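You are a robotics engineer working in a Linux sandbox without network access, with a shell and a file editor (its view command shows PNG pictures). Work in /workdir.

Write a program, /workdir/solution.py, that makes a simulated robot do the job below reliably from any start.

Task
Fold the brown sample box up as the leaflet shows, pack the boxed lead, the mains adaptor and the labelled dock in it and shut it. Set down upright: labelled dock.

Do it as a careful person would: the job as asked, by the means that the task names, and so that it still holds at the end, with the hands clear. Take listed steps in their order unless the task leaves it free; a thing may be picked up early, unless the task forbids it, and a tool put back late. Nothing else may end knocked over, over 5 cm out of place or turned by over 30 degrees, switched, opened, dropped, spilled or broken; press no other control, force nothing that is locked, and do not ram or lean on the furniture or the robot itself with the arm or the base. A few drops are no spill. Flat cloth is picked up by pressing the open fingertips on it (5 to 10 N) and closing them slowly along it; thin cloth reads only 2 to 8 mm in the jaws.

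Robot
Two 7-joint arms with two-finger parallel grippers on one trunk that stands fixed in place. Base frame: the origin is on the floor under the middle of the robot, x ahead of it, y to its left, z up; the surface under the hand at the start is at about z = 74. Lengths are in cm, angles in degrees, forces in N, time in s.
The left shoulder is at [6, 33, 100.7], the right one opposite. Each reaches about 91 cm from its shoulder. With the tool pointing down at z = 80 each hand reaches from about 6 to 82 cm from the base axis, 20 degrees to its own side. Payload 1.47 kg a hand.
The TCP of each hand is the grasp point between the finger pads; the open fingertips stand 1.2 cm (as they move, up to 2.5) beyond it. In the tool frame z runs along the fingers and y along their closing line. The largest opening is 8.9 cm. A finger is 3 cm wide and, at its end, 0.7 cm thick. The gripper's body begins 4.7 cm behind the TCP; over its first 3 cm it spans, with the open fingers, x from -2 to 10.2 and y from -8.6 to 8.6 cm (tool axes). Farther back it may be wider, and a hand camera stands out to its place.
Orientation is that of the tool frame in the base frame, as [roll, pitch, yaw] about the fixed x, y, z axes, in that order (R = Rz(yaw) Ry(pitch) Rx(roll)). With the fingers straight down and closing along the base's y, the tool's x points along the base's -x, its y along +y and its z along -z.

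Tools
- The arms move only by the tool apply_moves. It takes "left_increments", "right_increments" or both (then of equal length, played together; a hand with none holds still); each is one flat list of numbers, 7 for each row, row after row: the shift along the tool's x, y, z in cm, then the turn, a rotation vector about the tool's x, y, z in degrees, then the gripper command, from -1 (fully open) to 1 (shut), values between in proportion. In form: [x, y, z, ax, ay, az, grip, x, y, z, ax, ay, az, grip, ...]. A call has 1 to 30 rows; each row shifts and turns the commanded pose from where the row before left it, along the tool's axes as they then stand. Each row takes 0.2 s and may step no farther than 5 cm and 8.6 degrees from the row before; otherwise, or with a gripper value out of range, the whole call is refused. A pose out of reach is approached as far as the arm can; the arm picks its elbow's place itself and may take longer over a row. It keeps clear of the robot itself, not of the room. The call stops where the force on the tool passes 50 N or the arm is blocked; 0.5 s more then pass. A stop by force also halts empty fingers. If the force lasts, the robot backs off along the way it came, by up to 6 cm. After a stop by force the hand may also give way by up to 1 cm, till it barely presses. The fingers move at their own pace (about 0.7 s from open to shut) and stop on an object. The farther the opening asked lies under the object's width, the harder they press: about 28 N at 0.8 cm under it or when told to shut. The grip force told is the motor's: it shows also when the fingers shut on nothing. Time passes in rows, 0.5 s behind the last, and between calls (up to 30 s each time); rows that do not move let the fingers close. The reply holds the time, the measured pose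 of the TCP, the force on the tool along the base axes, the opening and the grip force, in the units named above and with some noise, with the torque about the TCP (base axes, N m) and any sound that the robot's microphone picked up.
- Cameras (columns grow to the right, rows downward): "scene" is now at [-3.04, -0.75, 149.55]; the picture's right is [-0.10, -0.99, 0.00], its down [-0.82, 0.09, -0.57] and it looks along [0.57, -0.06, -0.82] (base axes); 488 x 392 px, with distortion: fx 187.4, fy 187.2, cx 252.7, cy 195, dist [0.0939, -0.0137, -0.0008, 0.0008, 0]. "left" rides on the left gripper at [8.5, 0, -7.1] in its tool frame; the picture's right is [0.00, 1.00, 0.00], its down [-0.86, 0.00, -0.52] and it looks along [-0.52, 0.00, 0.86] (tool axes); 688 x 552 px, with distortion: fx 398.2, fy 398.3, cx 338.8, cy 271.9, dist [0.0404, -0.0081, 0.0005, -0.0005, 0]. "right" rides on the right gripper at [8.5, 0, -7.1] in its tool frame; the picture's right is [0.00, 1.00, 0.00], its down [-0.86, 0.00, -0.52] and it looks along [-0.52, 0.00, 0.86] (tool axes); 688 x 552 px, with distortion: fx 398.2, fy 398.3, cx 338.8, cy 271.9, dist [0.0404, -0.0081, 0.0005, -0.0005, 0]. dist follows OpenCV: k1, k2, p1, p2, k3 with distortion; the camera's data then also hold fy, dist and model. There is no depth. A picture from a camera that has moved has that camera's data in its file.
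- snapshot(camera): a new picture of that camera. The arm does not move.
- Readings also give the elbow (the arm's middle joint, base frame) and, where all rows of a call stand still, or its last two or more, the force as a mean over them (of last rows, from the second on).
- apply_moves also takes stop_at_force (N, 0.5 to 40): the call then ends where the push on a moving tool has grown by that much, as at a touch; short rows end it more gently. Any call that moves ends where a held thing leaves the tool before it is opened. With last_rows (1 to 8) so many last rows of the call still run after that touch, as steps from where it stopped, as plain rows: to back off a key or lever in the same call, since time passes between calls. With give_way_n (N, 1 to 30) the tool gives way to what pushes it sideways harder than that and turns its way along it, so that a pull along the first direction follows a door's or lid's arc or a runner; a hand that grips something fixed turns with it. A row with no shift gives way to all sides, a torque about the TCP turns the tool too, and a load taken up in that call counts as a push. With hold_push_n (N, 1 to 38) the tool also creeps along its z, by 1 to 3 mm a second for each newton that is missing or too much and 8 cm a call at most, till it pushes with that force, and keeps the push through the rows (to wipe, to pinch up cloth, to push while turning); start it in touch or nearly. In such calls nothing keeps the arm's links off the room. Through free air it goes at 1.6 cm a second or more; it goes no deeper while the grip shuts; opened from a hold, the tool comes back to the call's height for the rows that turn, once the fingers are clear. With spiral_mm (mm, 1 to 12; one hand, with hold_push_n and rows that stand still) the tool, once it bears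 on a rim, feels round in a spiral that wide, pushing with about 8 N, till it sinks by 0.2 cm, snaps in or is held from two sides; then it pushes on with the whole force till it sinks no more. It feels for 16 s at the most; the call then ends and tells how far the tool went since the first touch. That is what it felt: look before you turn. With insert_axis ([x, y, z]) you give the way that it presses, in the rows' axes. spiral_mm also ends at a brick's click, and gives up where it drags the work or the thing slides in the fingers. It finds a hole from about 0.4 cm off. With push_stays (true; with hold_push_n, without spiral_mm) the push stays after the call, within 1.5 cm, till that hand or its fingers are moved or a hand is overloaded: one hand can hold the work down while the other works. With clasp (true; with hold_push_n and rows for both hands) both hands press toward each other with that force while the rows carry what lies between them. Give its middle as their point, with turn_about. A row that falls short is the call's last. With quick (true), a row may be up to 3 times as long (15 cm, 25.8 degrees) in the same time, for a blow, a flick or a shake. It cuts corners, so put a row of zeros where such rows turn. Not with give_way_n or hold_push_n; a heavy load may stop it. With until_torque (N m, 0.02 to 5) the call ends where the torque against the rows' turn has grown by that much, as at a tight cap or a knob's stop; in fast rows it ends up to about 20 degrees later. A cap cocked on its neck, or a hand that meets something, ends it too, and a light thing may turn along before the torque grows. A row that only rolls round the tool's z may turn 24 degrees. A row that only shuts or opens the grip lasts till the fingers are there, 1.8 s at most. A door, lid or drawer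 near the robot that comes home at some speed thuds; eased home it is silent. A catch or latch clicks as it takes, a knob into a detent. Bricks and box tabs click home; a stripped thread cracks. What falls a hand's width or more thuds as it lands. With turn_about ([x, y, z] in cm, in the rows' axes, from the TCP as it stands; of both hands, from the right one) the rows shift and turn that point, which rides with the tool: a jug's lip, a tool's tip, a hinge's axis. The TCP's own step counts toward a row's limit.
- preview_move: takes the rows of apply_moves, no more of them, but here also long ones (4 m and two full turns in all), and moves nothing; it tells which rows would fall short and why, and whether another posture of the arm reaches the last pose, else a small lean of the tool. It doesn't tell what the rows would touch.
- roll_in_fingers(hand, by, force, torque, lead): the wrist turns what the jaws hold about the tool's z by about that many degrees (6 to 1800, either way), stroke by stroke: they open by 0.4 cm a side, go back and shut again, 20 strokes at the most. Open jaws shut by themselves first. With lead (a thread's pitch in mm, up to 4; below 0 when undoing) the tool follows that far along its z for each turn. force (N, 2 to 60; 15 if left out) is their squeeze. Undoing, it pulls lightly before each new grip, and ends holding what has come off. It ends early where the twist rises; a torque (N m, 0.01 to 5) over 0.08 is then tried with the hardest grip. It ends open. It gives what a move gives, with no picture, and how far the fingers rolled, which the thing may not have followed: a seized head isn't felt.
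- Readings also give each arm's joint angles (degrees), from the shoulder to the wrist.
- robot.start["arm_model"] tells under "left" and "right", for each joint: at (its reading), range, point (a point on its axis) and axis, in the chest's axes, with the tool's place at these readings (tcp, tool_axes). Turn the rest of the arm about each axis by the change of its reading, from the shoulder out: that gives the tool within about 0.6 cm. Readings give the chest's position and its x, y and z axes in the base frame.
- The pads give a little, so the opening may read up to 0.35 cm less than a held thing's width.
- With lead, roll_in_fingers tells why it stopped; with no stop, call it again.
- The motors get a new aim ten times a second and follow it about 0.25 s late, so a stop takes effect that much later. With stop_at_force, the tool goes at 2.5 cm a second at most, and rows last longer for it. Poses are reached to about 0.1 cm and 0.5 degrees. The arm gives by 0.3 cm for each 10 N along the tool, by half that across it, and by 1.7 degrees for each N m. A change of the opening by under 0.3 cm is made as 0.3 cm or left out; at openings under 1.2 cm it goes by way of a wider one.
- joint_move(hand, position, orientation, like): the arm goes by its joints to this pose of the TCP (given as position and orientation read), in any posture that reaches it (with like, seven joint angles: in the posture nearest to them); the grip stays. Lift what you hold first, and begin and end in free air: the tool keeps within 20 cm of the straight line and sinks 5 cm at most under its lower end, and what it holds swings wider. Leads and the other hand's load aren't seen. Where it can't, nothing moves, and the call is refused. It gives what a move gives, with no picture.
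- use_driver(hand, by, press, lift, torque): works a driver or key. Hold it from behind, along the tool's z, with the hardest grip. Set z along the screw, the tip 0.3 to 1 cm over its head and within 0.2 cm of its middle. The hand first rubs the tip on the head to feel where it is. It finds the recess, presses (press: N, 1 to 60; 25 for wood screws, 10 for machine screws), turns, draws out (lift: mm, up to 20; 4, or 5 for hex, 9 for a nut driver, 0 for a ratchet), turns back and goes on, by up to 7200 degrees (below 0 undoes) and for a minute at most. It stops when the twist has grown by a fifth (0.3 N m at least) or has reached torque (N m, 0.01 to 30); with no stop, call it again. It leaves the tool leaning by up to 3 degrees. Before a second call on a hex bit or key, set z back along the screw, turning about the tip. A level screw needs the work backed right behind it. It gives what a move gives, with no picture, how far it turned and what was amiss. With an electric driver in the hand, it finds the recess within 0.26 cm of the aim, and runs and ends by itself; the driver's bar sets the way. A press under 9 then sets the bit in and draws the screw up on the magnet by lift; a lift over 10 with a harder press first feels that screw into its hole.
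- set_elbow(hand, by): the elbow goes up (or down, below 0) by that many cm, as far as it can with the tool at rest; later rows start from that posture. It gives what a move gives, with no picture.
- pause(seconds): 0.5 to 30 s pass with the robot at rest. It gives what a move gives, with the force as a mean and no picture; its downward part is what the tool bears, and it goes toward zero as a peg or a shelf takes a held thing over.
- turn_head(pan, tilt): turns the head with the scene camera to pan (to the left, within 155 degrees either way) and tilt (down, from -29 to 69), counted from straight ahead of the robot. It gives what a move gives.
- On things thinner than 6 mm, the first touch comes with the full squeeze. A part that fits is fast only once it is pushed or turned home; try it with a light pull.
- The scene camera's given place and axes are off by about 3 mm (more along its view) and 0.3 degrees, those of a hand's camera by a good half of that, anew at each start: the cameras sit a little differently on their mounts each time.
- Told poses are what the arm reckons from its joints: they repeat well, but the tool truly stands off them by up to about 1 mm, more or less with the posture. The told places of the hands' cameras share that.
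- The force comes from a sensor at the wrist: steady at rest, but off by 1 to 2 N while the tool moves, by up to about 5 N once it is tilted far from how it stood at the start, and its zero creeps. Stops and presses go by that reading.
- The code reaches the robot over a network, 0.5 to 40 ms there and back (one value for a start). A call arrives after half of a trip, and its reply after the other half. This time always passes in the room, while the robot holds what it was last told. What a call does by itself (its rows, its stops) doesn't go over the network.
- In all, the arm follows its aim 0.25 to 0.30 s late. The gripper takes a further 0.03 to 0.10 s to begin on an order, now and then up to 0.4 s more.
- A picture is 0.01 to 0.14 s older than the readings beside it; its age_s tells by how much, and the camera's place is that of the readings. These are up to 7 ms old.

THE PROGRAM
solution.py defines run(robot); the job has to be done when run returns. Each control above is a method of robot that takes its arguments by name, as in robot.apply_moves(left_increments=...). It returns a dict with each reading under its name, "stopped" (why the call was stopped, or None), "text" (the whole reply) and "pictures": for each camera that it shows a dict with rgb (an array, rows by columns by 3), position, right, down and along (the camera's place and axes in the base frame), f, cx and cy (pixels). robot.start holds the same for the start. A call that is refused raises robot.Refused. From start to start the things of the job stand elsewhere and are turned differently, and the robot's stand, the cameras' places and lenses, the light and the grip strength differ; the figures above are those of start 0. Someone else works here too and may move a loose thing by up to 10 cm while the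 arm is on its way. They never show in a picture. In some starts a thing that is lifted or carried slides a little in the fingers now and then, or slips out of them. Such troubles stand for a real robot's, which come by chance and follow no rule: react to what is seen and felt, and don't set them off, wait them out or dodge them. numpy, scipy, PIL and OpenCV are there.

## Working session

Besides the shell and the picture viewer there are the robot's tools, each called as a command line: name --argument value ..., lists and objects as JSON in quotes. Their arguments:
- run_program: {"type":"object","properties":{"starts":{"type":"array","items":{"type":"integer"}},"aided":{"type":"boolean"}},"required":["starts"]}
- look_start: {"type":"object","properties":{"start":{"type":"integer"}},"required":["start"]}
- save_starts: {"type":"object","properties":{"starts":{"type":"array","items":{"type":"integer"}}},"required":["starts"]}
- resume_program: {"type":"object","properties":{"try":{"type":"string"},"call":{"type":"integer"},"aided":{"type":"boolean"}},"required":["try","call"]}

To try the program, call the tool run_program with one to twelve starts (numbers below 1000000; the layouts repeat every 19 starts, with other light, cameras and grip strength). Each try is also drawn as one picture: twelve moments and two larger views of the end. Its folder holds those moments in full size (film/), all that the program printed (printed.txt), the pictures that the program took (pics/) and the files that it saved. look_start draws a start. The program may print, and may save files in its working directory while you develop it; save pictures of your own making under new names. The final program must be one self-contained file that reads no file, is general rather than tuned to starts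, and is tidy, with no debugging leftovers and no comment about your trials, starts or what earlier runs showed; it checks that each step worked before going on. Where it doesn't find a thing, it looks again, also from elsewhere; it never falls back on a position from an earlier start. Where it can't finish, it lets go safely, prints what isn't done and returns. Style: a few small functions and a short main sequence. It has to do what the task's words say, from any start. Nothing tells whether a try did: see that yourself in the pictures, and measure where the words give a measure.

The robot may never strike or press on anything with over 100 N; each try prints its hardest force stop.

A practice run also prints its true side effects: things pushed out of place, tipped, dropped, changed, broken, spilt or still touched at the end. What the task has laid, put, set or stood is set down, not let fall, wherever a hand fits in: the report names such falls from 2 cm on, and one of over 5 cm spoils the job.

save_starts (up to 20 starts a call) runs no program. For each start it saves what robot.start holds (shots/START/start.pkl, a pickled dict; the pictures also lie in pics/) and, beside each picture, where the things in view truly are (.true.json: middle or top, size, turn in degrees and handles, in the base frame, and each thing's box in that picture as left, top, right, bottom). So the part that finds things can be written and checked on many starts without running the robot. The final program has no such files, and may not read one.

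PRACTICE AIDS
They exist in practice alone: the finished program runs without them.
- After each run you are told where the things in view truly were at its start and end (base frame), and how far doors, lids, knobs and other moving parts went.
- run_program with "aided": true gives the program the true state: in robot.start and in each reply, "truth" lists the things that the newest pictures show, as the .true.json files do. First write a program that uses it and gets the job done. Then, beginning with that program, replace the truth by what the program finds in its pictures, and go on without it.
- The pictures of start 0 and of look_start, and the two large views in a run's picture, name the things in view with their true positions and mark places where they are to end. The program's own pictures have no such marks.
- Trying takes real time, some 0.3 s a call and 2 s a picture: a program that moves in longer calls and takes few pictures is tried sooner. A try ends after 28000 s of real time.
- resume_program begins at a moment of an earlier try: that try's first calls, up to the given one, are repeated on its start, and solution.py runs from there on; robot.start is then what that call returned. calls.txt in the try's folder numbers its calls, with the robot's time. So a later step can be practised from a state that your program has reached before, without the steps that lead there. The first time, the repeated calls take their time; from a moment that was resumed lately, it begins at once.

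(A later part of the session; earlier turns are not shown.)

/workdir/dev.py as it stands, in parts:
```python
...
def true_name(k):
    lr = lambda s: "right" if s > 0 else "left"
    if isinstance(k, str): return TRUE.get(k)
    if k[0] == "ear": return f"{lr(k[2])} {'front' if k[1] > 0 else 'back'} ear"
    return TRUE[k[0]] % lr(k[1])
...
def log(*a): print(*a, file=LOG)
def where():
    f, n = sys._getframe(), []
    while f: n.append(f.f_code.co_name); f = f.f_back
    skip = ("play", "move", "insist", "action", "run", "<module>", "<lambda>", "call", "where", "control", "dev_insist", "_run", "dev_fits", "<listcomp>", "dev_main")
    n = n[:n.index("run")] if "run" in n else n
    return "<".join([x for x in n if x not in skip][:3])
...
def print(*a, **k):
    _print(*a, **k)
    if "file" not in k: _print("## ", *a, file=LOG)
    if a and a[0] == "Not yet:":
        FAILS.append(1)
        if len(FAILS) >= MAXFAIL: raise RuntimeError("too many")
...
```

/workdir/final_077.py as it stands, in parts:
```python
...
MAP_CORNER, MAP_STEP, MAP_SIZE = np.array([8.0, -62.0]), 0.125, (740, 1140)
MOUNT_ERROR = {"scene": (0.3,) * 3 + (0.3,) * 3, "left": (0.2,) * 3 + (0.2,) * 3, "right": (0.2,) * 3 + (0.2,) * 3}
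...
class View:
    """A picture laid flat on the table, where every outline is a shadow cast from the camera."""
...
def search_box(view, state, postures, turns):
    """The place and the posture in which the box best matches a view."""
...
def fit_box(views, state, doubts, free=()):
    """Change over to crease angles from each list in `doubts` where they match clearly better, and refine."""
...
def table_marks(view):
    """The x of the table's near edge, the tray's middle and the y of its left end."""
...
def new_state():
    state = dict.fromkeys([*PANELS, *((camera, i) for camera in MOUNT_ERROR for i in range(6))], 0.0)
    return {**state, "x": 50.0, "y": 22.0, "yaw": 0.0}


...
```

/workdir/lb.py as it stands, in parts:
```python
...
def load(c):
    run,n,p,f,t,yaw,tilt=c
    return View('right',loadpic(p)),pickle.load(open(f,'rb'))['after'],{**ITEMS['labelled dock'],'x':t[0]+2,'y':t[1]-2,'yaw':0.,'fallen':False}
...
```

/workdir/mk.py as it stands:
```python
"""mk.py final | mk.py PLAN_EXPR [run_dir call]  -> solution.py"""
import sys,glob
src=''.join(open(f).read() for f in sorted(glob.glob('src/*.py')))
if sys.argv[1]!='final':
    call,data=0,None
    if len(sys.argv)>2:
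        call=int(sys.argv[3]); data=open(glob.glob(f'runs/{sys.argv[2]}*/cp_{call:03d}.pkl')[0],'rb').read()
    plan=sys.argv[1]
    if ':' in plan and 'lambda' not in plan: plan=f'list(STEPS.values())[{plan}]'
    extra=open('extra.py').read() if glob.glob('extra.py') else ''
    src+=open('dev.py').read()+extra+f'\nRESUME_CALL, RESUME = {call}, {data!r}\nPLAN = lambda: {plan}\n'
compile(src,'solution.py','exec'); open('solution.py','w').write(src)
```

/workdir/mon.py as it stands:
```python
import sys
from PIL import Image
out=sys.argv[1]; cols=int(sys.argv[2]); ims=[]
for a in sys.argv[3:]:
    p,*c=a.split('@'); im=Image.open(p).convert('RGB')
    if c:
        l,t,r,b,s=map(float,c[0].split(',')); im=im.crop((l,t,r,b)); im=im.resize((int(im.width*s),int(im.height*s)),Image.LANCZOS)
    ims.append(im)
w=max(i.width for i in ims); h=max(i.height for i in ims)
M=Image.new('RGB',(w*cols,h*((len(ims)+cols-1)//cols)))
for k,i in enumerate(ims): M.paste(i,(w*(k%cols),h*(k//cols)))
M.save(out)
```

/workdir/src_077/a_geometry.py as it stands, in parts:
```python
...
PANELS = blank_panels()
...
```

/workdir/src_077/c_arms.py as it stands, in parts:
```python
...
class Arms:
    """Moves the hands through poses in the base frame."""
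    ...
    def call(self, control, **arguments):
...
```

View /workdir/v.png

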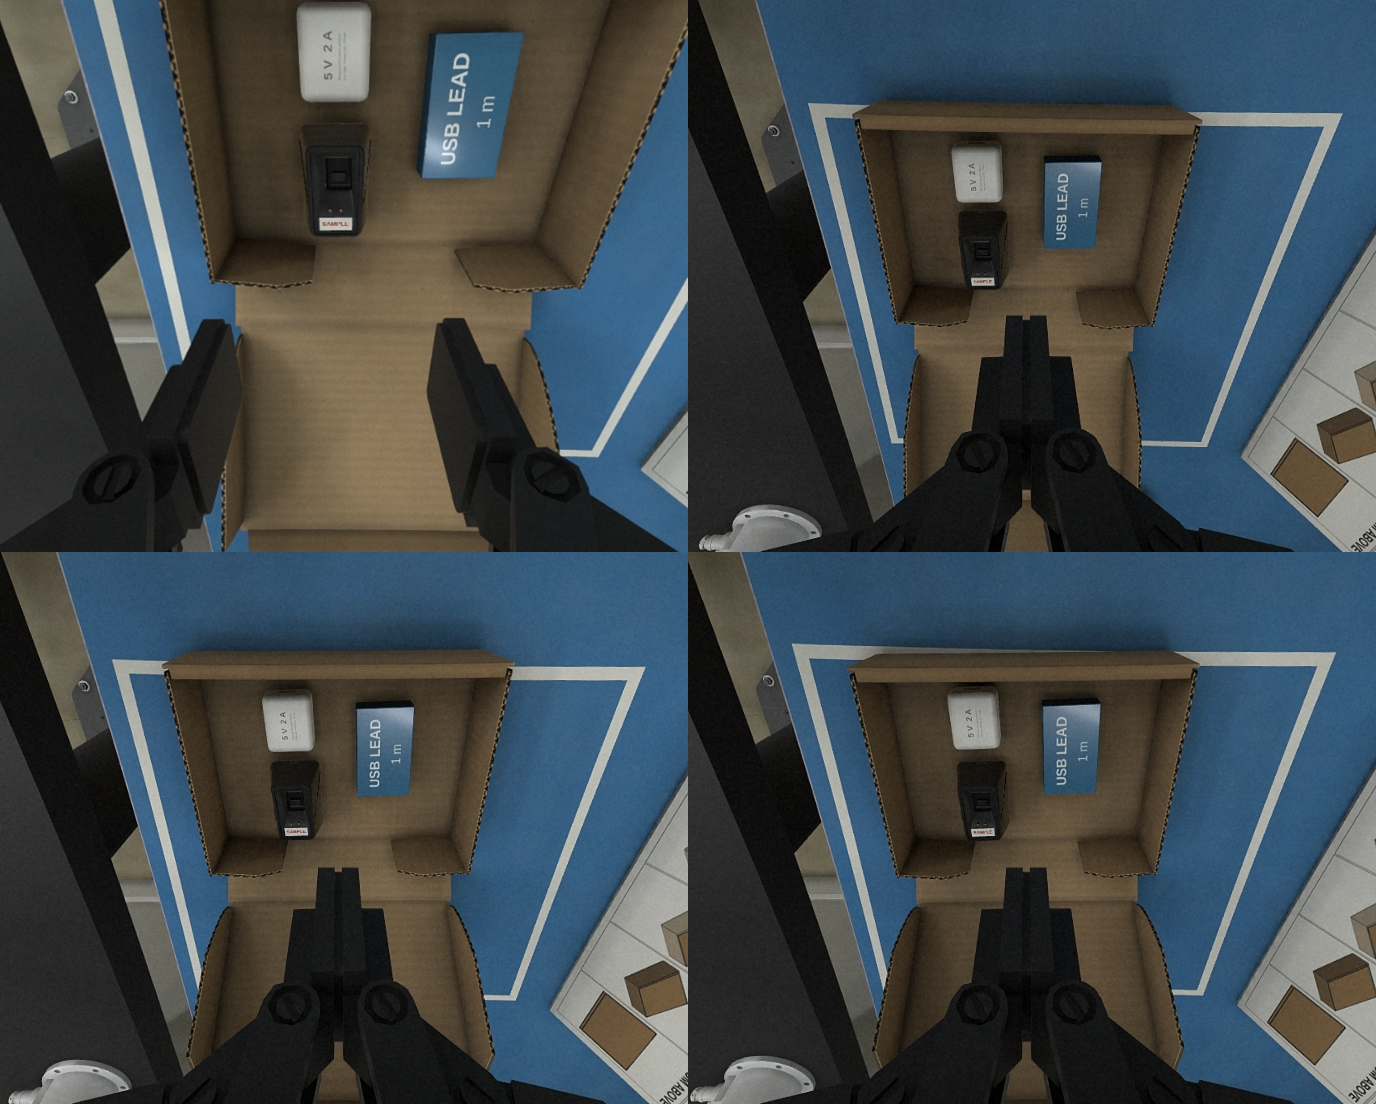

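```bash
cd /workdir; cat src/a_geometry.py src/b_vision.py; cat devlib.py | head -40; ls runs/078_start134/pics | grep png | head -24
```

```text
"""Fold a flat mailer box, pack a lead, an adaptor and a dock in it and shut it.

Lengths are in cm, angles in degrees, forces in N. Box axes: the origin lies on the table
under the middle of the base, u points to the front wall, v along it and z up.
"""
import contextlib
import re

import cv2
import numpy as np
from scipy.spatial.transform import Rotation

TABLE = 74.0
X, Y, Z = np.eye(3)
HALF = 0.15                     # half the card's thickness
FLOOR = 0.35                    # height of the floors of the tray and of the box
# size: foot, top and height; squeeze: how far under its width it is gripped; place: u and the distance beyond the box's middle
ITEMS = {
    "boxed lead": dict(colour="blue", size=((7.7, 4.5), (7.7, 4.5), 2.0), width=4.6, squeeze=0.5, place=(0.0, 3.9)),
    "mains adaptor": dict(colour="white", size=((3.9, 3.2), (4.3, 3.5), 2.6), width=3.8, squeeze=1.2, place=(4.1, -3.8)),
    "labelled dock": dict(colour="black", size=((6.3, 4.0), (5.5, 2.5), 4.8), width=4.3, length=6.4, squeeze=1.2, place=(-3.3, -3.8)),
}


class Trouble(Exception):
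    """A step did not work."""


# ---------------------------------------------------------------- geometry

def cs(angle):
    return np.array([np.cos(np.radians(angle)), np.sin(np.radians(angle))])


def rot(axis, angle):
    return Rotation.from_rotvec(np.multiply(axis, angle), degrees=True).as_matrix()


def down(camera):
    """Tool axes with the fingers straight down and the hand camera toward `camera`."""
    return np.c_[camera, np.cross(camera, Z), -Z]


def wrap(angle):
    return (angle + 180) % 360 - 180


def mirrored(half):
    return half + [(u, -v) for u, v in half[::-1]]


def blank_panels():
    """name: (parent, point on its crease, outward direction, outline), all as the card lies flat."""
    panels = {
        "base": (None, (-8.65, 0), X, mirrored([(-8.65, 11.15), (8.65, 11.15)])),
        "front": ("base", (8.65, 0), X, mirrored([(8.65, 11.3), (14.95, 11.3)])),
        "top": ("front", (14.95, 0), X, mirrored([(14.95, 10.9), (15.68, 10.9)])),
        "inner": ("top", (15.68, 0), X, mirrored([(15.68, 10.9), (21.8, 10.6), (21.8, 7.7), (22.05, 7.6),
                                                  (22.05, 4.6), (21.8, 4.5)])),
        "back": ("base", (-8.65, 0), -X, mirrored([(-8.65, 11.2), (-14.95, 11.2)])),
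        "lid": ("back", (-14.95, 0), -X, mirrored([(-14.95, 10.7), (-31.26, 10.7)])),
        "flap": ("lid", (-31.26, 0), -X, mirrored([(-31.26, 10.2), (-36.7, 9.1)])),
    }
    wing = [(0.7, 0), (0.95, 1.15), (1.65, 2.3), (3.0, 3.4), (6.7, 5.55), (13.55, 5.55), (15.6, 0)]
    ear = [(8.32, 11.45), (14.3, 11.45), (14.3, 16.25), (12.35, 17.3), (8.32, 17.3)]
    for s in (1, -1):
        side = [(-8.32, 11.15), (8.32, 11.15), (8.32, 17.5), (-8.32, 17.5)]
        panels["side", s] = ("base", (0, s * 11.15), s * Y, [(u, s * v) for u, v in side])
        panels["wing", s] = ("lid", (0, s * 10.7), s * Y, [(-14.95 - a, s * (10.7 + d)) for a, d in wing])
        for e in (1, -1):
            panels["ear", e, s] = (("side", s), (e * 8.32, 0), e * X, [(e * u, s * v) for u, v in ear])
    return panels


PANELS = blank_panels()


def placed(state):
    """The origin and the axes of the thing that `state` describes."""
    return np.array([state["x"], state["y"], TABLE]), rot(Z, state["yaw"])


def box_solids(state):
    """Each panel as a slab: the corners of its two faces, in the base frame."""
    frames, solids = {None: placed(state)}, []
    for name, (parent, crease, outward, outline) in PANELS.items():
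        origin, axes = frames[parent]
        pivot, bend = np.array([*crease, HALF]), rot(np.cross(outward, Z), state[name])
        origin, axes = frames[name] = origin + axes @ (pivot - bend @ pivot), axes @ bend
        solids.append(origin + np.array([[(u, v, z) for u, v in outline] for z in (0, 2 * HALF)]) @ axes.T)
    return solids


def item_solids(state):
    """An item as one block, from the length and width of its foot and top and its height. Fallen, its top points along x."""
    origin, axes = placed(state)
    foot, top, height = state["size"]
    corners = np.array([(1, 1), (1, -1), (-1, -1), (-1, 1)]) / 2
    faces = np.array([np.c_[corners * foot, [-height / 2] * 4], np.c_[corners * top, [height / 2] * 4]])
    if state["fallen"]:
        faces = faces @ (rot(Y, 99) @ rot(Z, 90)).T
    return [origin + (faces + (FLOOR - faces[..., 2].min()) * Z) @ axes.T]

# ---------------------------------------------------------------- vision

MAP_CORNER, MAP_STEP, MAP_SIZE = np.array([8.0, -62.0]), 0.125, (740, 1140)
MOUNT_ERROR = {"scene": (0.3,) * 3 + (0.3,) * 3, "left": (0.2,) * 3 + (0.2,) * 3, "right": (0.2,) * 3 + (0.2,) * 3}


def colour_classes(rgb, mat_pixels):
    """Masks by colour, judged against the blue mat so that light and colour cast drop out."""
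    r, g, b = np.log(rgb + 4).transpose(2, 0, 1)
    mat_r, mat_g, mat_b = np.log(np.median(mat_pixels, axis=0) + 4)
    warm, green = r - b - (mat_r - mat_b), g - (r + b) / 2 - (mat_g - (mat_r + mat_b) / 2)
    level = np.log(rgb.max(2) + 4) - mat_b
    return {"mat": warm < 0.35,
            "card": (warm > 1.08) & (warm < 1.8) & (abs(green + 0.04) < 0.15),
            "yellow": (warm > 1.0) & (green > 0.1),
            "cool": warm < 1.08,
            "blue": warm < 0.8,
            "teal": (warm < 0.75) & (level > -0.45) & (cv2.GaussianBlur(green + 0.17 * warm, (0, 0), 1.5) > 0.035),
            "white": (abs(warm - 0.9) < 0.17) & (level > -0.2),
            "dim": level < -0.55,
            "black": (warm > 0.55) & (level < -0.7)}


def tidied(mask, line, gap):
    """The mask without lines and gaps under these widths, in pixels."""
    disc = lambda size: cv2.getStructuringElement(cv2.MORPH_ELLIPSE, (size, size))
    return cv2.morphologyEx(cv2.morphologyEx(np.uint8(mask), cv2.MORPH_OPEN, disc(line)), cv2.MORPH_CLOSE, disc(gap))


def patches(mask, least, most):
    """The connected parts of a mask with an area between these, in square cm."""
    count, labels, boxes, _ = cv2.connectedComponentsWithStats(np.uint8(mask), connectivity=4)
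    return [labels == i for i in range(1, count) if least < boxes[i, 4] * MAP_STEP ** 2 < most]


def hull(mask):
    corners = cv2.findNonZero(np.uint8(mask))
    canvas = np.zeros(mask.shape, np.uint8)
    return (canvas if corners is None else cv2.fillConvexPoly(canvas, cv2.convexHull(corners), 1)) > 0


class View:
    """A picture laid flat on the table, where every outline is a shadow cast from the camera."""

    def __init__(self, camera, picture):
        self.camera, self.eye = camera, np.array(picture["position"], float)
        self.axes = np.array([picture[k] for k in ("right", "down", "along")], float)
        self.f = picture["f"]
        lens = np.array([[self.f, 0, picture["cx"]], [0, picture.get("fy", self.f), picture["cy"]], [0, 0, 1]])
        rgb = np.ascontiguousarray(picture["rgb"], np.float32)
        rgb = cv2.undistort(cv2.GaussianBlur(rgb, (0, 0), 0.7), lens, np.array(picture.get("dist", [0.0] * 5), float))
        to_camera = self.axes @ np.c_[MAP_STEP * X, MAP_STEP * Y, np.array([*MAP_CORNER, TABLE]) - self.eye]
        self.rgb = cv2.warpPerspective(rgb, lens @ to_camera, MAP_SIZE, flags=cv2.INTER_LINEAR | cv2.WARP_INVERSE_MAP)
        rows, columns = np.ogrid[:MAP_SIZE[1], :MAP_SIZE[0]]
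        seen = (to_camera[2, 0] * columns + to_camera[2, 1] * rows + to_camera[2, 2] > 5) & (self.rgb.max(2) > 12)
        blue = rgb[rgb[..., 2] > 1.5 * rgb[..., 0] + 6]
        classes = colour_classes(self.rgb, blue if len(blue) > 200 else [(55, 90, 120)])
        self.mask = {name: (mask & seen).astype(np.float32) for name, mask in classes.items()}
        self.warmth = self.rgb[..., 0] - self.rgb[..., 2]

    def shadow(self, points, state):
        """Map pixels of points, allowing for how the camera really sits on its mount."""
        error = np.array([state[self.camera, i] for i in range(6)]).reshape(2, 3) @ self.axes
        rays = (points - self.eye - error[0]) @ rot(error[1], 1)
        drop = np.maximum(-rays[..., 2:], 1.0)
        return (self.eye[:2] + rays[..., :2] * (self.eye[2] - TABLE) / drop - MAP_CORNER) / MAP_STEP

    def silhouette(self, solids, state):
        canvas = np.zeros(MAP_SIZE[::-1], np.uint8)
        for solid in solids:
            faces = np.round(16 * self.shadow(solid, state)).astype(np.int32)
            rims = np.stack([faces[0], np.roll(faces[0], 1, 0), np.roll(faces[1], 1, 0), faces[1]], 1)
            for polygon in (*faces, *rims):
                cv2.fillPoly(canvas, [polygon], 1, shift=4)
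        return canvas

    def evidence(self):
        return self.mask["card"] - self.mask["mat"]


def sample(image, pixels):
    pixels = pixels.astype(np.float32)
    return cv2.remap(image, pixels[..., 0], pixels[..., 1], cv2.INTER_LINEAR)


def edge_segments(solids):
    return np.concatenate([np.stack([face, np.roll(face, 1, 0)], 1) for solid in solids for face in solid])


def outline_points(view, solids, state):
    """Points on the model's outline: their segment, their place along it, their pixel and the outward normal."""
    segments = edge_segments(solids)
    counts = np.round(np.linalg.norm(segments[:, 1] - segments[:, 0], axis=1) / 0.8).astype(int)
    index = np.repeat(np.arange(len(counts)), counts)
    share = np.concatenate([(np.arange(n) + 0.5) / max(n, 1) for n in counts])[:, None]
    start, step = segments[index, 0], segments[index, 1] - segments[index, 0]
    pixel = view.shadow(start + share * step, state)
    tangent = view.shadow(start + (share + 0.01) * step, state) - pixel
    normal = tangent[:, ::-1] * (1, -1) / (np.linalg.norm(tangent, axis=1, keepdims=True) + 1e-9)
    cover = sample(view.silhouette(solids, state).astype(np.float32),
                   pixel[:, None] + np.array([-5, -1.2, 1.2, 5])[:, None] * normal[:, None])
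    drop = (cover[:, :2] - cover[:, 2:]).sum(1)
    keep = abs(drop) > 1.6
    return index[keep], share[keep], pixel[keep], (normal * np.sign(drop)[:, None])[keep]


def edge_offsets(view, pixel, normal, span):
    """How many pixels along each normal the card gives way to the mat; nan where it doesn't."""
    gap = int(np.ceil(2.2 * (view.eye[2] - TABLE) / view.f / MAP_STEP))
    steps = np.arange(-span - gap - 3, span + gap + 4)
    line = pixel[:, None] + steps[:, None] * normal[:, None]
    card, mat, warmth = (sample(image, line) for image in (view.mask["card"], view.mask["mat"], view.warmth))
    centres, band = np.flatnonzero(abs(steps) <= span), np.arange(gap + 1, gap + 4)
    clear = np.minimum(card[:, centres[:, None] - band].mean(2), mat[:, centres[:, None] + band].mean(2))
    slope = warmth[:, centres - 1] - warmth[:, centres + 1]
    best = centres[np.argmax((clear > 0.7) * slope, axis=1)]
    rows = np.arange(len(pixel))
    window = warmth[rows[:, None], best[:, None] + np.arange(-gap - 2, gap + 3)]
    inside = (window - window[:, -1:]) / np.maximum(window[:, :1] - window[:, -1:], 1)
    offsets = steps[best] + np.clip(inside, 0, 1).sum(1) - gap - 2.5
    return np.where(clear[rows, best - centres[0]] > 0.7, offsets, np.nan)


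def refine(views, state, spread):
    """Fit the entries of `state` named in `spread` to the card's edges. Gives the length of edge that fits."""
    keys, sigma = list(spread), np.array(list(spread.values()), float)
    prior = np.array([state[k] for k in keys])
    for span in (14, 10, 6, 4, 3, 3):
        solids = box_solids(state)
        nudged = [{**state, k: state[k] + 0.02} for k in keys]
        models = [edge_segments(box_solids(s)) for s in nudged]
        slopes, misses, fitted = [np.diag(1 / sigma)], [(prior - [state[k] for k in keys]) / sigma], 0
        for view in views:
            index, share, pixel, normal = outline_points(view, solids, state)
            if not len(index):
                continue
            offset = edge_offsets(view, pixel, normal, span)
            moved = [view.shadow(m[index, 0] * (1 - share) + m[index, 1] * share, s) for m, s in zip(models, nudged)]
            slope = np.einsum("kij,ij->ik", np.array(moved) - pixel, normal) / 0.02
            distance = np.hypot(np.linalg.norm(pixel * MAP_STEP + MAP_CORNER - view.eye[:2], axis=1), view.eye[2] - TABLE)
            weight = 1 / (1 + (2 * offset / span) ** 2) / (1 + 2 * distance / view.f / MAP_STEP)
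            found = ~np.isnan(offset)
            slopes.append((slope * weight[:, None])[found])
            misses.append((offset * weight)[found])
            fitted += 0.8 * np.sum(abs(offset[found]) < 2)
        change = np.linalg.lstsq(np.vstack(slopes), np.concatenate(misses), rcond=None)[0]
        for key, step in zip(keys, change):
            state[key] += step
    return fitted


def search_pose(view, evidence, model, state, turns, scale=0.25):
    """Search the whole table for the model's silhouette. Gives the share of it that the evidence bears out."""
    shrink = lambda image: cv2.resize(image, None, fx=scale, fy=scale, interpolation=cv2.INTER_AREA)
    margin, best = 40, (-np.inf,)
    evidence = cv2.copyMakeBorder(shrink(evidence), *[margin] * 4, cv2.BORDER_CONSTANT)
    for yaw in state["yaw"] + np.array(turns):
        shape = view.silhouette(model({**state, "yaw": yaw}), state)
        halo = cv2.dilate(shape, np.ones((23, 23), np.uint8))
        left, top, width, height = cv2.boundingRect(halo)
        if min(width, height) < 24:
            return 0
        template = shrink((2 * shape.astype(np.float32) - halo)[top:top + height, left:left + width])
        _, score, _, at = cv2.minMaxLoc(cv2.matchTemplate(evidence, template, cv2.TM_CCORR))
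        shift = ((np.array(at) - margin) / scale - (left, top)) * MAP_STEP
        best = max(best, (score / scale ** 2 / shape.sum(), yaw, *shift))
    state.update(x=state["x"] + best[2], y=state["y"] + best[3], yaw=wrap(best[1]))
    return best[0]


def search_box(view, state, postures, turns):
    """The place and the posture in which the box best matches a view."""
    def search(posture):
        found = {**state, **posture}
        search_pose(view, evidence, box_solids, found, turns)
        return search_pose(view, evidence, box_solids, found, range(-6, 7, 2)) * view.silhouette(box_solids(found), found).sum(), found
    evidence = view.evidence()
    return max(map(search, postures or [{}]), key=lambda result: result[0])[1]


def fit_box(views, state, doubts, free=()):
    """Change over to crease angles from each list in `doubts` where they match clearly better, and refine."""
    evidence = [view.evidence() for view in views]

    def score(shape):
        solids = box_solids({**state, **shape})
        return sum(e[v.silhouette(solids, state) > 0].sum() for v, e in zip(views, evidence))
    for shapes in doubts:
        state.update(max([{}, *shapes], key=lambda shape: score(shape) - 150 * bool(shape)))
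    spread = {"x": 2, "y": 2, "yaw": 5, **{name: 6 for name in PANELS if state[name]}, **dict(free)}
    fitted, missing = refine(views, state, spread), 0
    for view in views:
        _, _, pixel, normal = outline_points(view, box_solids(state), state)
        if len(pixel):
            missing += 0.8 * sample(view.mask["mat"], (pixel - 6 * normal)[None]).sum()
    return fitted > 30 and missing < 0.12 * fitted


def loose_patches(view, state, without):
    """The outlines of things on the table or the box that are neither mat nor tray nor card, nor mainly of the colour `without`."""
    mask = {name: image > 0 for name, image in view.mask.items()}
    union = lambda parts: np.any([*parts, np.zeros_like(mask["mat"])], axis=0)
    tray = union(map(hull, patches(tidied(mask["yellow"], 3, 9), 40, np.inf)))
    open_mat = union(patches(mask["mat"] & ~tray, 70, np.inf))
    loose = tidied((mask["cool"] | mask["dim"] & tray) & (~open_mat | mask["teal"]), 3, 9)
    loose[tidied(tidied(mask[without] & loose, 1, 7), 21, 1) > 0] = 0
    table = hull(tidied(open_mat | tray, 25, 1) | view.silhouette(box_solids(state), state))
    return [loose & cv2.dilate(np.uint8(patch), np.ones((7, 7))) > 0
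            for patch in patches(tidied(loose, 15, 1), 9, 110) if table[patch].mean() > 0.9]


def with_dark_sides(view, patch):
    """The patch of a black thing together with its sides, which take on the colour of the card."""
    level = view.rgb.max(2)
    return patch | (cv2.dilate(np.uint8(patch), np.ones((25, 25))) > 0) & (level < 1.2 * np.median(level[patch]))


def fit_item(view, state, item):
    """Where the item best matches a patch of its colour, and how well (0 to 1)."""
    best, black = (item, 0), item["colour"] == "black"
    for patch in loose_patches(view, state, "white" if black else "black"):
        if view.mask[item["colour"]][patch].mean() > (0.25 if item["fallen"] else 0.45):
            found, patch = {**state, **item}, with_dark_sides(view, patch) if black else patch
            for turns, scale in ((range(0, 180, 30), 0.25), (range(0, 360 if item["fallen"] else 180, 9), 0.5), (range(-6, 7, 2), 1)):
                search_pose(view, patch.astype(np.float32), item_solids, found, turns, scale)
            shape = view.silhouette(item_solids(found), found) > 0
            best = max(best, (found, (shape & patch).sum() / (shape | patch).sum()), key=lambda result: result[1])
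    return best


def shows_label(view, state):
    """Whether the red print of the label, which is on the dock's top, faces the camera."""
    r, g, b = np.log(view.rgb[view.silhouette(item_solids(state), state) > 0] + 4).T
    redness = (r + b) / 2 - g
    return np.sum((redness > np.median(redness) + 0.05) & (g > np.median(g) + 0.35)) * MAP_STEP ** 2 > 0.06


def cloth_reach(view, state):
    """The u up to which a cloth covers an end of the blank; None if it is bare."""
    covered = tidied(view.silhouette(box_solids(state), state) * (view.mask["cool"] > view.mask["mat"]), 27, 1)
    covered[:, :int((40 - MAP_CORNER[0]) / MAP_STEP)] = 0
    if covered.sum() * MAP_STEP ** 2 < 15:
        return None
    places = np.argwhere(covered)[:, ::-1] * MAP_STEP + MAP_CORNER
    return min((places - (state["x"], state["y"])) @ cs(state["yaw"]), key=abs)


def table_marks(view):
    """The x of the table's near edge, the tray's middle and the y of its left end."""
    mat_columns = np.flatnonzero(view.mask["mat"].mean(0) > 0.25)
    if not len(mat_columns):
        return None
    yellow = view.mask["yellow"][:, mat_columns[0]:mat_columns[0] + int(44 / MAP_STEP)]
    count, _, boxes, middles = cv2.connectedComponentsWithStats(tidied(yellow, 5, 45))
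    if count < 2 or boxes[1:, 4].max() * MAP_STEP ** 2 < 80:
        return None
    tray = 1 + np.argmax(boxes[1:, 4])
    edge = MAP_CORNER[0] + mat_columns[0] * MAP_STEP
    return edge, middles[tray] * MAP_STEP + (edge, MAP_CORNER[1]), MAP_CORNER[1] + (boxes[tray, 1] + boxes[tray, 3]) * MAP_STEP


def new_state():
    state = dict.fromkeys([*PANELS, *((camera, i) for camera in MOUNT_ERROR for i in range(6))], 0.0)
    return {**state, "x": 50.0, "y": 22.0, "yaw": 0.0}
import numpy as np, pickle
from scipy.spatial.transform import Rotation as Rot
np.set_printoptions(precision=2,suppress=True,linewidth=200)
def unit(v): v=np.array(v,float); return v/np.linalg.norm(v)
def frame(z,x):
    z=unit(z);x=np.array(x,float);x=unit(x-z*(x@z)); return np.c_[x,np.cross(z,x),z]
def rot(axis,deg): return Rot.from_rotvec(unit(axis)*np.radians(deg)).as_matrix()
def rpy(R): return list(Rot.from_matrix(R).as_euler('xyz',degrees=True))
def reach(w): return np.sqrt(5.5**2-(3.5465-(8.89-w)/2)**2)-2.99
class Bot:
    def __init__(s,robot):
        s.robot=robot; s.r=robot.start; s.p={}; s.R={}; s.w={}
        for h in('left','right'): s.sync(h); s.w[h]=s.r[h+'_opening'] if s.r[h+'_opening']>0.5 else 0
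        s.T={}; s.note(s.r); s.K={h:Kin(MODEL,h) for h in('left','right')}
    def note(s,r):
        s.r={**s.r,**r}
        for h in('left','right'):
            if h+'_force' in r and h+'_mean force' not in r: s.r.pop(h+'_mean force',None)
        for t in r.get('truth',[]) if isinstance(r.get('truth',[]),list) else r['truth']['things']: s.T[t['name'].replace('brown sample box ','')]=t
    def sync(s,h):
        s.p[h]=np.array(s.r[h+'_position']); s.R[h]=Rot.from_euler('xyz',s.r[h+'_orientation'],degrees=True).as_matrix()
    def jm(s,h,p,R,like=None):
        q,e=s.K[h].ik(np.array(p,float),R)
        if e>0.1: print('   ik error',h,p,e)
        kw={'like':[float(x) for x in np.degrees(q)]}
        s.note(s.robot.joint_move(hand=h,position=list(map(float,p)),orientation=rpy(R),**kw)); s.p[h]=np.array(p,float); s.R[h]=R
    def rows(s,h,way,step,turn):
        p,R,w=s.p[h],s.R[h],s.w[h]; out=[]
        for q,Q,ww in way:
            q=np.array(q,float); rv=Rot.from_matrix(R.T@Q).as_rotvec()
            n=max(1,int(np.ceil(max(np.linalg.norm(q-p)/step,np.degrees(np.linalg.norm(rv))/turn)-1e-6)))
            for i in range(1,n+1): out.append((p+(q-p)*i/n,R@Rot.from_rotvec(rv*i/n).as_matrix(),w+(ww-w)*i/n))
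            p,R,w=q,Q,ww
        return out
    def go(s,step=3,turn=8,settle=0,opts={},**ways):
        P={h:s.rows(h,w,step,turn) for h,w in ways.items()}
        n=max(map(len,P.values()))+settle
        for h in P: P[h]+= [P[h][-1]]*(n-len(P[h]))
        for i in range(0,n,30):
            kw={}
000_left.png
000_right.png
000_scene.png
005_scene.png
006_scene.png
016_scene.png
027_scene.png
037_scene.png
048_scene.png
049_scene.png
051_left.png
054_left.png
056_left.png
060_right.png
063_right.png
065_right.png
074_left.png
075_scene.png
091_scene.png
098_left.png
099_scene.png
125_left.png
126_scene.png
134_left.png
```

```bash
cd /workdir; cat > off134.py <<'EOF'
import json,sys,pickle,numpy as np
from PIL import Image
import final_077 as S
np.set_printoptions(precision=1,suppress=True,linewidth=200)
D='runs/078_start134/pics/'
import os
def view(n,edge=None):
    j=D+n+'.json'
    if not os.path.exists(j):
        c=sorted(f for f in os.listdir(D) if f.endswith(n.split('_')[1]+'.json') and f[:3]<=n[:3]); j=D+c[-1]
    p=json.load(open(j)); p['rgb']=np.array(Image.open(D+n+'.png').convert('RGB'))
    v=S.View(n.split('_')[1],p); v.mask['card'][:,:int(((edge or 9)-S.MAP_CORNER[0])/S.MAP_STEP)]=0
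    return v
v=view('048_scene'); edge,tray,te=S.table_marks(v); print(edge,tray,te)
st=S.search_box(v,S.new_state(),[],range(0,360,5)); S.fit_box([v],st,[])
vs=[view(n,edge) for n in '049_scene 051_left 054_left 056_left 060_right 063_right 065_right'.split()]
print(S.fit_box(vs,st,[],{(c,i):e for c in S.MOUNT_ERROR for i,e in enumerate(S.MOUNT_ERROR[c])}))
st.update({k:90 for k in S.PANELS}); st.update(base=0,back=26,lid=0,flap=56)
post=[{"base": 0, "back": back, "lid": lid, "flap": 87 if lid > 80 else 60} for back, lid in ((90, 91), (90, 75), (88, 58), (75, 45), (60, 30), (45, 20), (33, 0), (25, 0), (18, 0), (12, 0), (5, 0))]
out={}
for a,b in (('504_left','505_scene'),('531_left','532_scene'),('557_left','558_scene'),('577_left','578_scene')):
    st=S.search_box(view(b,edge),st,post,range(-40,41,5))
    for _ in range(2): ok=S.fit_box([view(a,edge),view(b,edge)],st,[post])
    print(a,ok,{k:round(float(st[k]),1) for k in ['x','y','yaw',*S.PANELS]})
    out[a]=dict(st)
pickle.dump(dict(state=out['504_left'],edge=edge,tray=tray,tray_end=te,postures=post,shapes=[]),open('st134.pkl','wb'))
EOF
python3 off134.py; P=runs/078_start134/pics; python3 mon.py v.png 3 $P/505_scene.png@150,100,350,260,3 $P/528_scene.png@150,100,350,260,3 $P/554_scene.png@150,100,350,260,3 $P/574_scene.png@150,100,350,260,3 $P/594_scene.png@150,100,350,260,3
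```

```text
24.75 [ 49.2 -30.3] -18.875
True
504_left True {'x': 43.2, 'y': 20.5, 'yaw': 90.4, 'base': 0.0, 'front': 87.5, 'top': 90.0, 'inner': 90.0, 'back': 25.3, 'lid': 0.0, 'flap': 59.9, ('side', 1): 90.1, ('wing', 1): 90.8, ('ear', 1, 1): 90.0, ('ear', -1, 1): 90.0, ('side', -1): 90.1, ('wing', -1): 91.0, ('ear', 1, -1): 90.0, ('ear', -1, -1): 90.1}
531_left True {'x': 43.9, 'y': 21.1, 'yaw': 91.5, 'base': 0.0, 'front': 89.3, 'top': 89.9, 'inner': 90.0, 'back': 36.0, 'lid': 25.9, 'flap': 60.1, ('side', 1): 90.6, ('wing', 1): 92.1, ('ear', 1, 1): 90.0, ('ear', -1, 1): 90.2, ('side', -1): 89.6, ('wing', -1): 90.8, ('ear', 1, -1): 90.0, ('ear', -1, -1): 90.8}
557_left True {'x': 44.1, 'y': 20.0, 'yaw': 91.3, 'base': 0.0, 'front': 89.6, 'top': 89.9, 'inner': 90.0, 'back': 39.3, 'lid': 23.6, 'flap': 60.0, ('side', 1): 89.5, ('wing', 1): 92.7, ('ear', 1, 1): 90.0, ('ear', -1, 1): 89.8, ('side', -1): 90.7, ('wing', -1): 90.8, ('ear', 1, -1): 90.0, ('ear', -1, -1): 90.8}
577_left True {'x': 45.0, 'y': 22.5, 'yaw': 93.5, 'base': 0.0, 'front': 89.2, 'top': 89.8, 'inner': 90.0, 'back': 60.7, 'lid': 39.5, 'flap': 60.4, ('side', 1): 90.1, ('wing', 1): 92.9, ('ear', 1, 1): 90.0, ('ear', -1, 1): 90.1, ('side', -1): 89.9, ('wing', -1): 92.9, ('ear', 1, -1): 90.0, ('ear', -1, -1): 91.1}
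```

View /workdir/v.png

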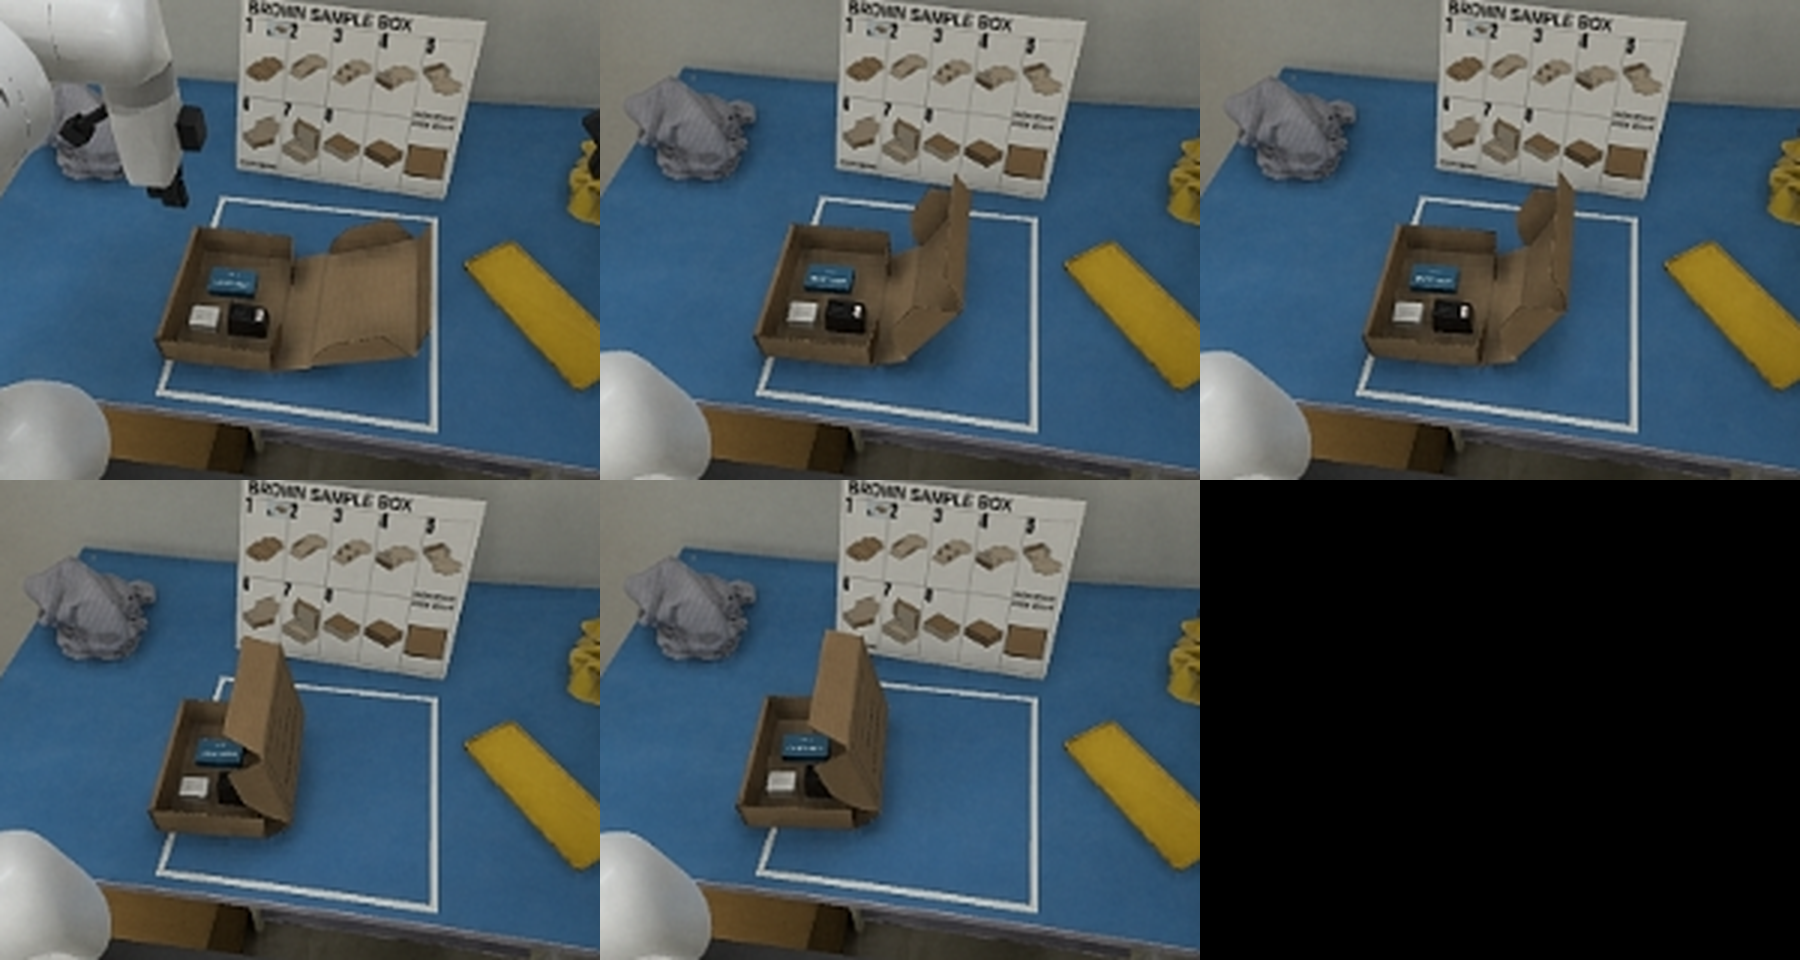

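```bash
cd /workdir; cp st134.pkl runs/078_start134/cp_462.pkl; cat > extra.py <<'EOF'

_play = Arms.play
def traced(job, frames, **k):
    r = _play(job, frames, **k)
    if "close_lid" in where():
        job.call("snapshot", camera="scene"); job.call("snapshot", camera="left")
        T = job.robot.T
        log("   truth", {k: T[true_name(k)].get("now") for k in PANELS if k != "base" and true_name(k) in T}, T["brown sample box"]["centre"], T["brown sample box"]["yaw"], T["brown sample box"]["tilt"])
    return r
Arms.play = traced
MAXFAIL = 1
EOF
python3 mk.py '[shut]' 078_start134 462; ls -d runs/*134*
```

```text
runs/078_start134
```

resume_program --try "078_start134" --call 462 --aided true

```text
start 134: the program ran to its end; ended at 1090 s after 54 calls; force stops 1, the hardest at 50 N; side effects: none; picture: runs/079_start134/film.png
truly, at the start (base frame, cm): brown sample box middle [39.6, 22.0, 74.1], turned -161.0 degrees; boxed lead middle [55.9, -24.7, 75.4], turned -52.0 degrees; brown sample box inside top [39.6, 21.9, 74.3], turned -161.0 degrees; mains adaptor middle [49.2, -29.5, 75.7], turned -57.0 degrees; labelled dock middle [42.4, -34.5, 76.8], turned -50.0 degrees; brown sample box back wall middle [43.4, 10.8, 74.1], turned to -0.0 degrees (shut 90.0, open 0.0); brown sample box lid flap middle [50.7, -10.1, 74.1], turned to -0.0 degrees (shut 90.0, open 0.0); brown sample box left back ear middle [56.8, 16.1, 74.1], turned to 0.0 degrees (shut 90.0, open 0.0); brown sample box left side middle [53.1, 26.7, 74.1], turned to 0.0 degrees (shut 90.0, open 0.0); yellow tray middle [49.2, -29.5, 74.6], turned -54.0 degrees; brown sample box lid middle [47.1, 0.2, 74.1], turned to 0.0 degrees (shut 90.0, open 0.0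); brown sample box right back ear middle [29.7, 6.7, 74.1], turned to 0.0 degrees (shut 90.0, open 0.0); brown sample box right lid wing middle [34.8, -4.5, 74.1], turned to 0.0 degrees (shut 90.0, open 0.0); brown sample box right side middle [26.0, 17.3, 74.1], turned to 0.0 degrees (shut 90.0, open 0.0); brown sample box front wall middle [35.7, 33.2, 74.1], turned to -0.0 degrees (shut 90.0, open 0.0); brown sample box left lid wing middle [59.7, 4.1, 74.1], turned to 0.0 degrees (shut 90.0, open 0.0)
truly, at the end (base frame, cm): yellow tray middle [49.3, -29.6, 74.6], turned -54.0 degrees; brown sample box wall top middle [43.4, 28.9, 80.4], turned to 94.7 degrees (shut 90.0, open 0.0); brown sample box front wall middle [43.4, 29.3, 77.3], turned to 89.6 degrees (shut 90.0, open 0.0); polishing cloth middle [79.4, -42.8, 76.2], its own corners [[79.2, -40.5, 74.3], [69.8, -43.6, 74.1], [81.6, -39.5, 79.1], [90.9, -44.0, 74.1]], 19% lying open; brown sample box inner wall middle [43.4, 28.6, 77.3], turned to 85.7 degrees (shut 90.0, open 0.0); brown sample box lid flap middle [43.4, 28.2, 77.1], turned to 84.5 degrees (shut 90.0, open 0.0); brown sample box lid middle [43.5, 19.9, 80.1], turned to 94.2 degrees (shut 90.0, open 0.0); grey t-shirt middle [77.8, 56.6, 78.4], its own corners (two of the hem, then the upper outer ends) [[78.5, 47.3, 74.3], [75.9, 57.7, 74.2], [90.2, 48.6, 75.2], [71.8, 49.8, 74.1]], the middle of its top edge [80.9, 67.6, 74.4], 12% lying open
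truly, parts that move: brown sample box back wall turns from 90 (shut) to 0 (open) degrees: -0 at the start, -5.9 to 90.4 on the way, 88.1 at the end; brown sample box lid flap turns from 90 (shut) to 0 (open) degrees: -0 at the start, -0 to 99.4 on the way, 84.5 at the end; brown sample box left back ear turns from 90 (shut) to 0 (open) degrees: 0 at the start, -27.9 to 143.7 on the way, 89.5 at the end; brown sample box left side turns from 90 (shut) to 0 (open) degrees: 0 at the start, 0 to 147.1 on the way, 89.8 at the end; brown sample box lid turns from 90 (shut) to 0 (open) degrees: 0 at the start, -1.4 to 94.2 on the way, 94.2 at the end; brown sample box right back ear turns from 90 (shut) to 0 (open) degrees: 0 at the start, -50.2 to 145.3 on the way, 89.5 at the end; brown sample box right lid wing turns from 90 (shut) to 0 (open) degrees: 0 at the start, 0 to 154.7 on the way, 90.7 at the end; brown sample box right side turns from 90 (shut) to 0 (open) degrees: 0 at the start, 0 to 152.6 on the way, 89.8 at the end
DONE
t=1090 calls=516 (43.5,20.4,90.7) err(-0.0,-0.2,0.7) tilt 0/0 fr=87/90 to=90/95 in=90/86 ba=88/88 li=91/94 fl=87/84 s+=91/90 w+=91/91 e++=90/90 e-+=90/90 s-=89/90 w-=91/91 e+-=90/90 e--=90/90
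```

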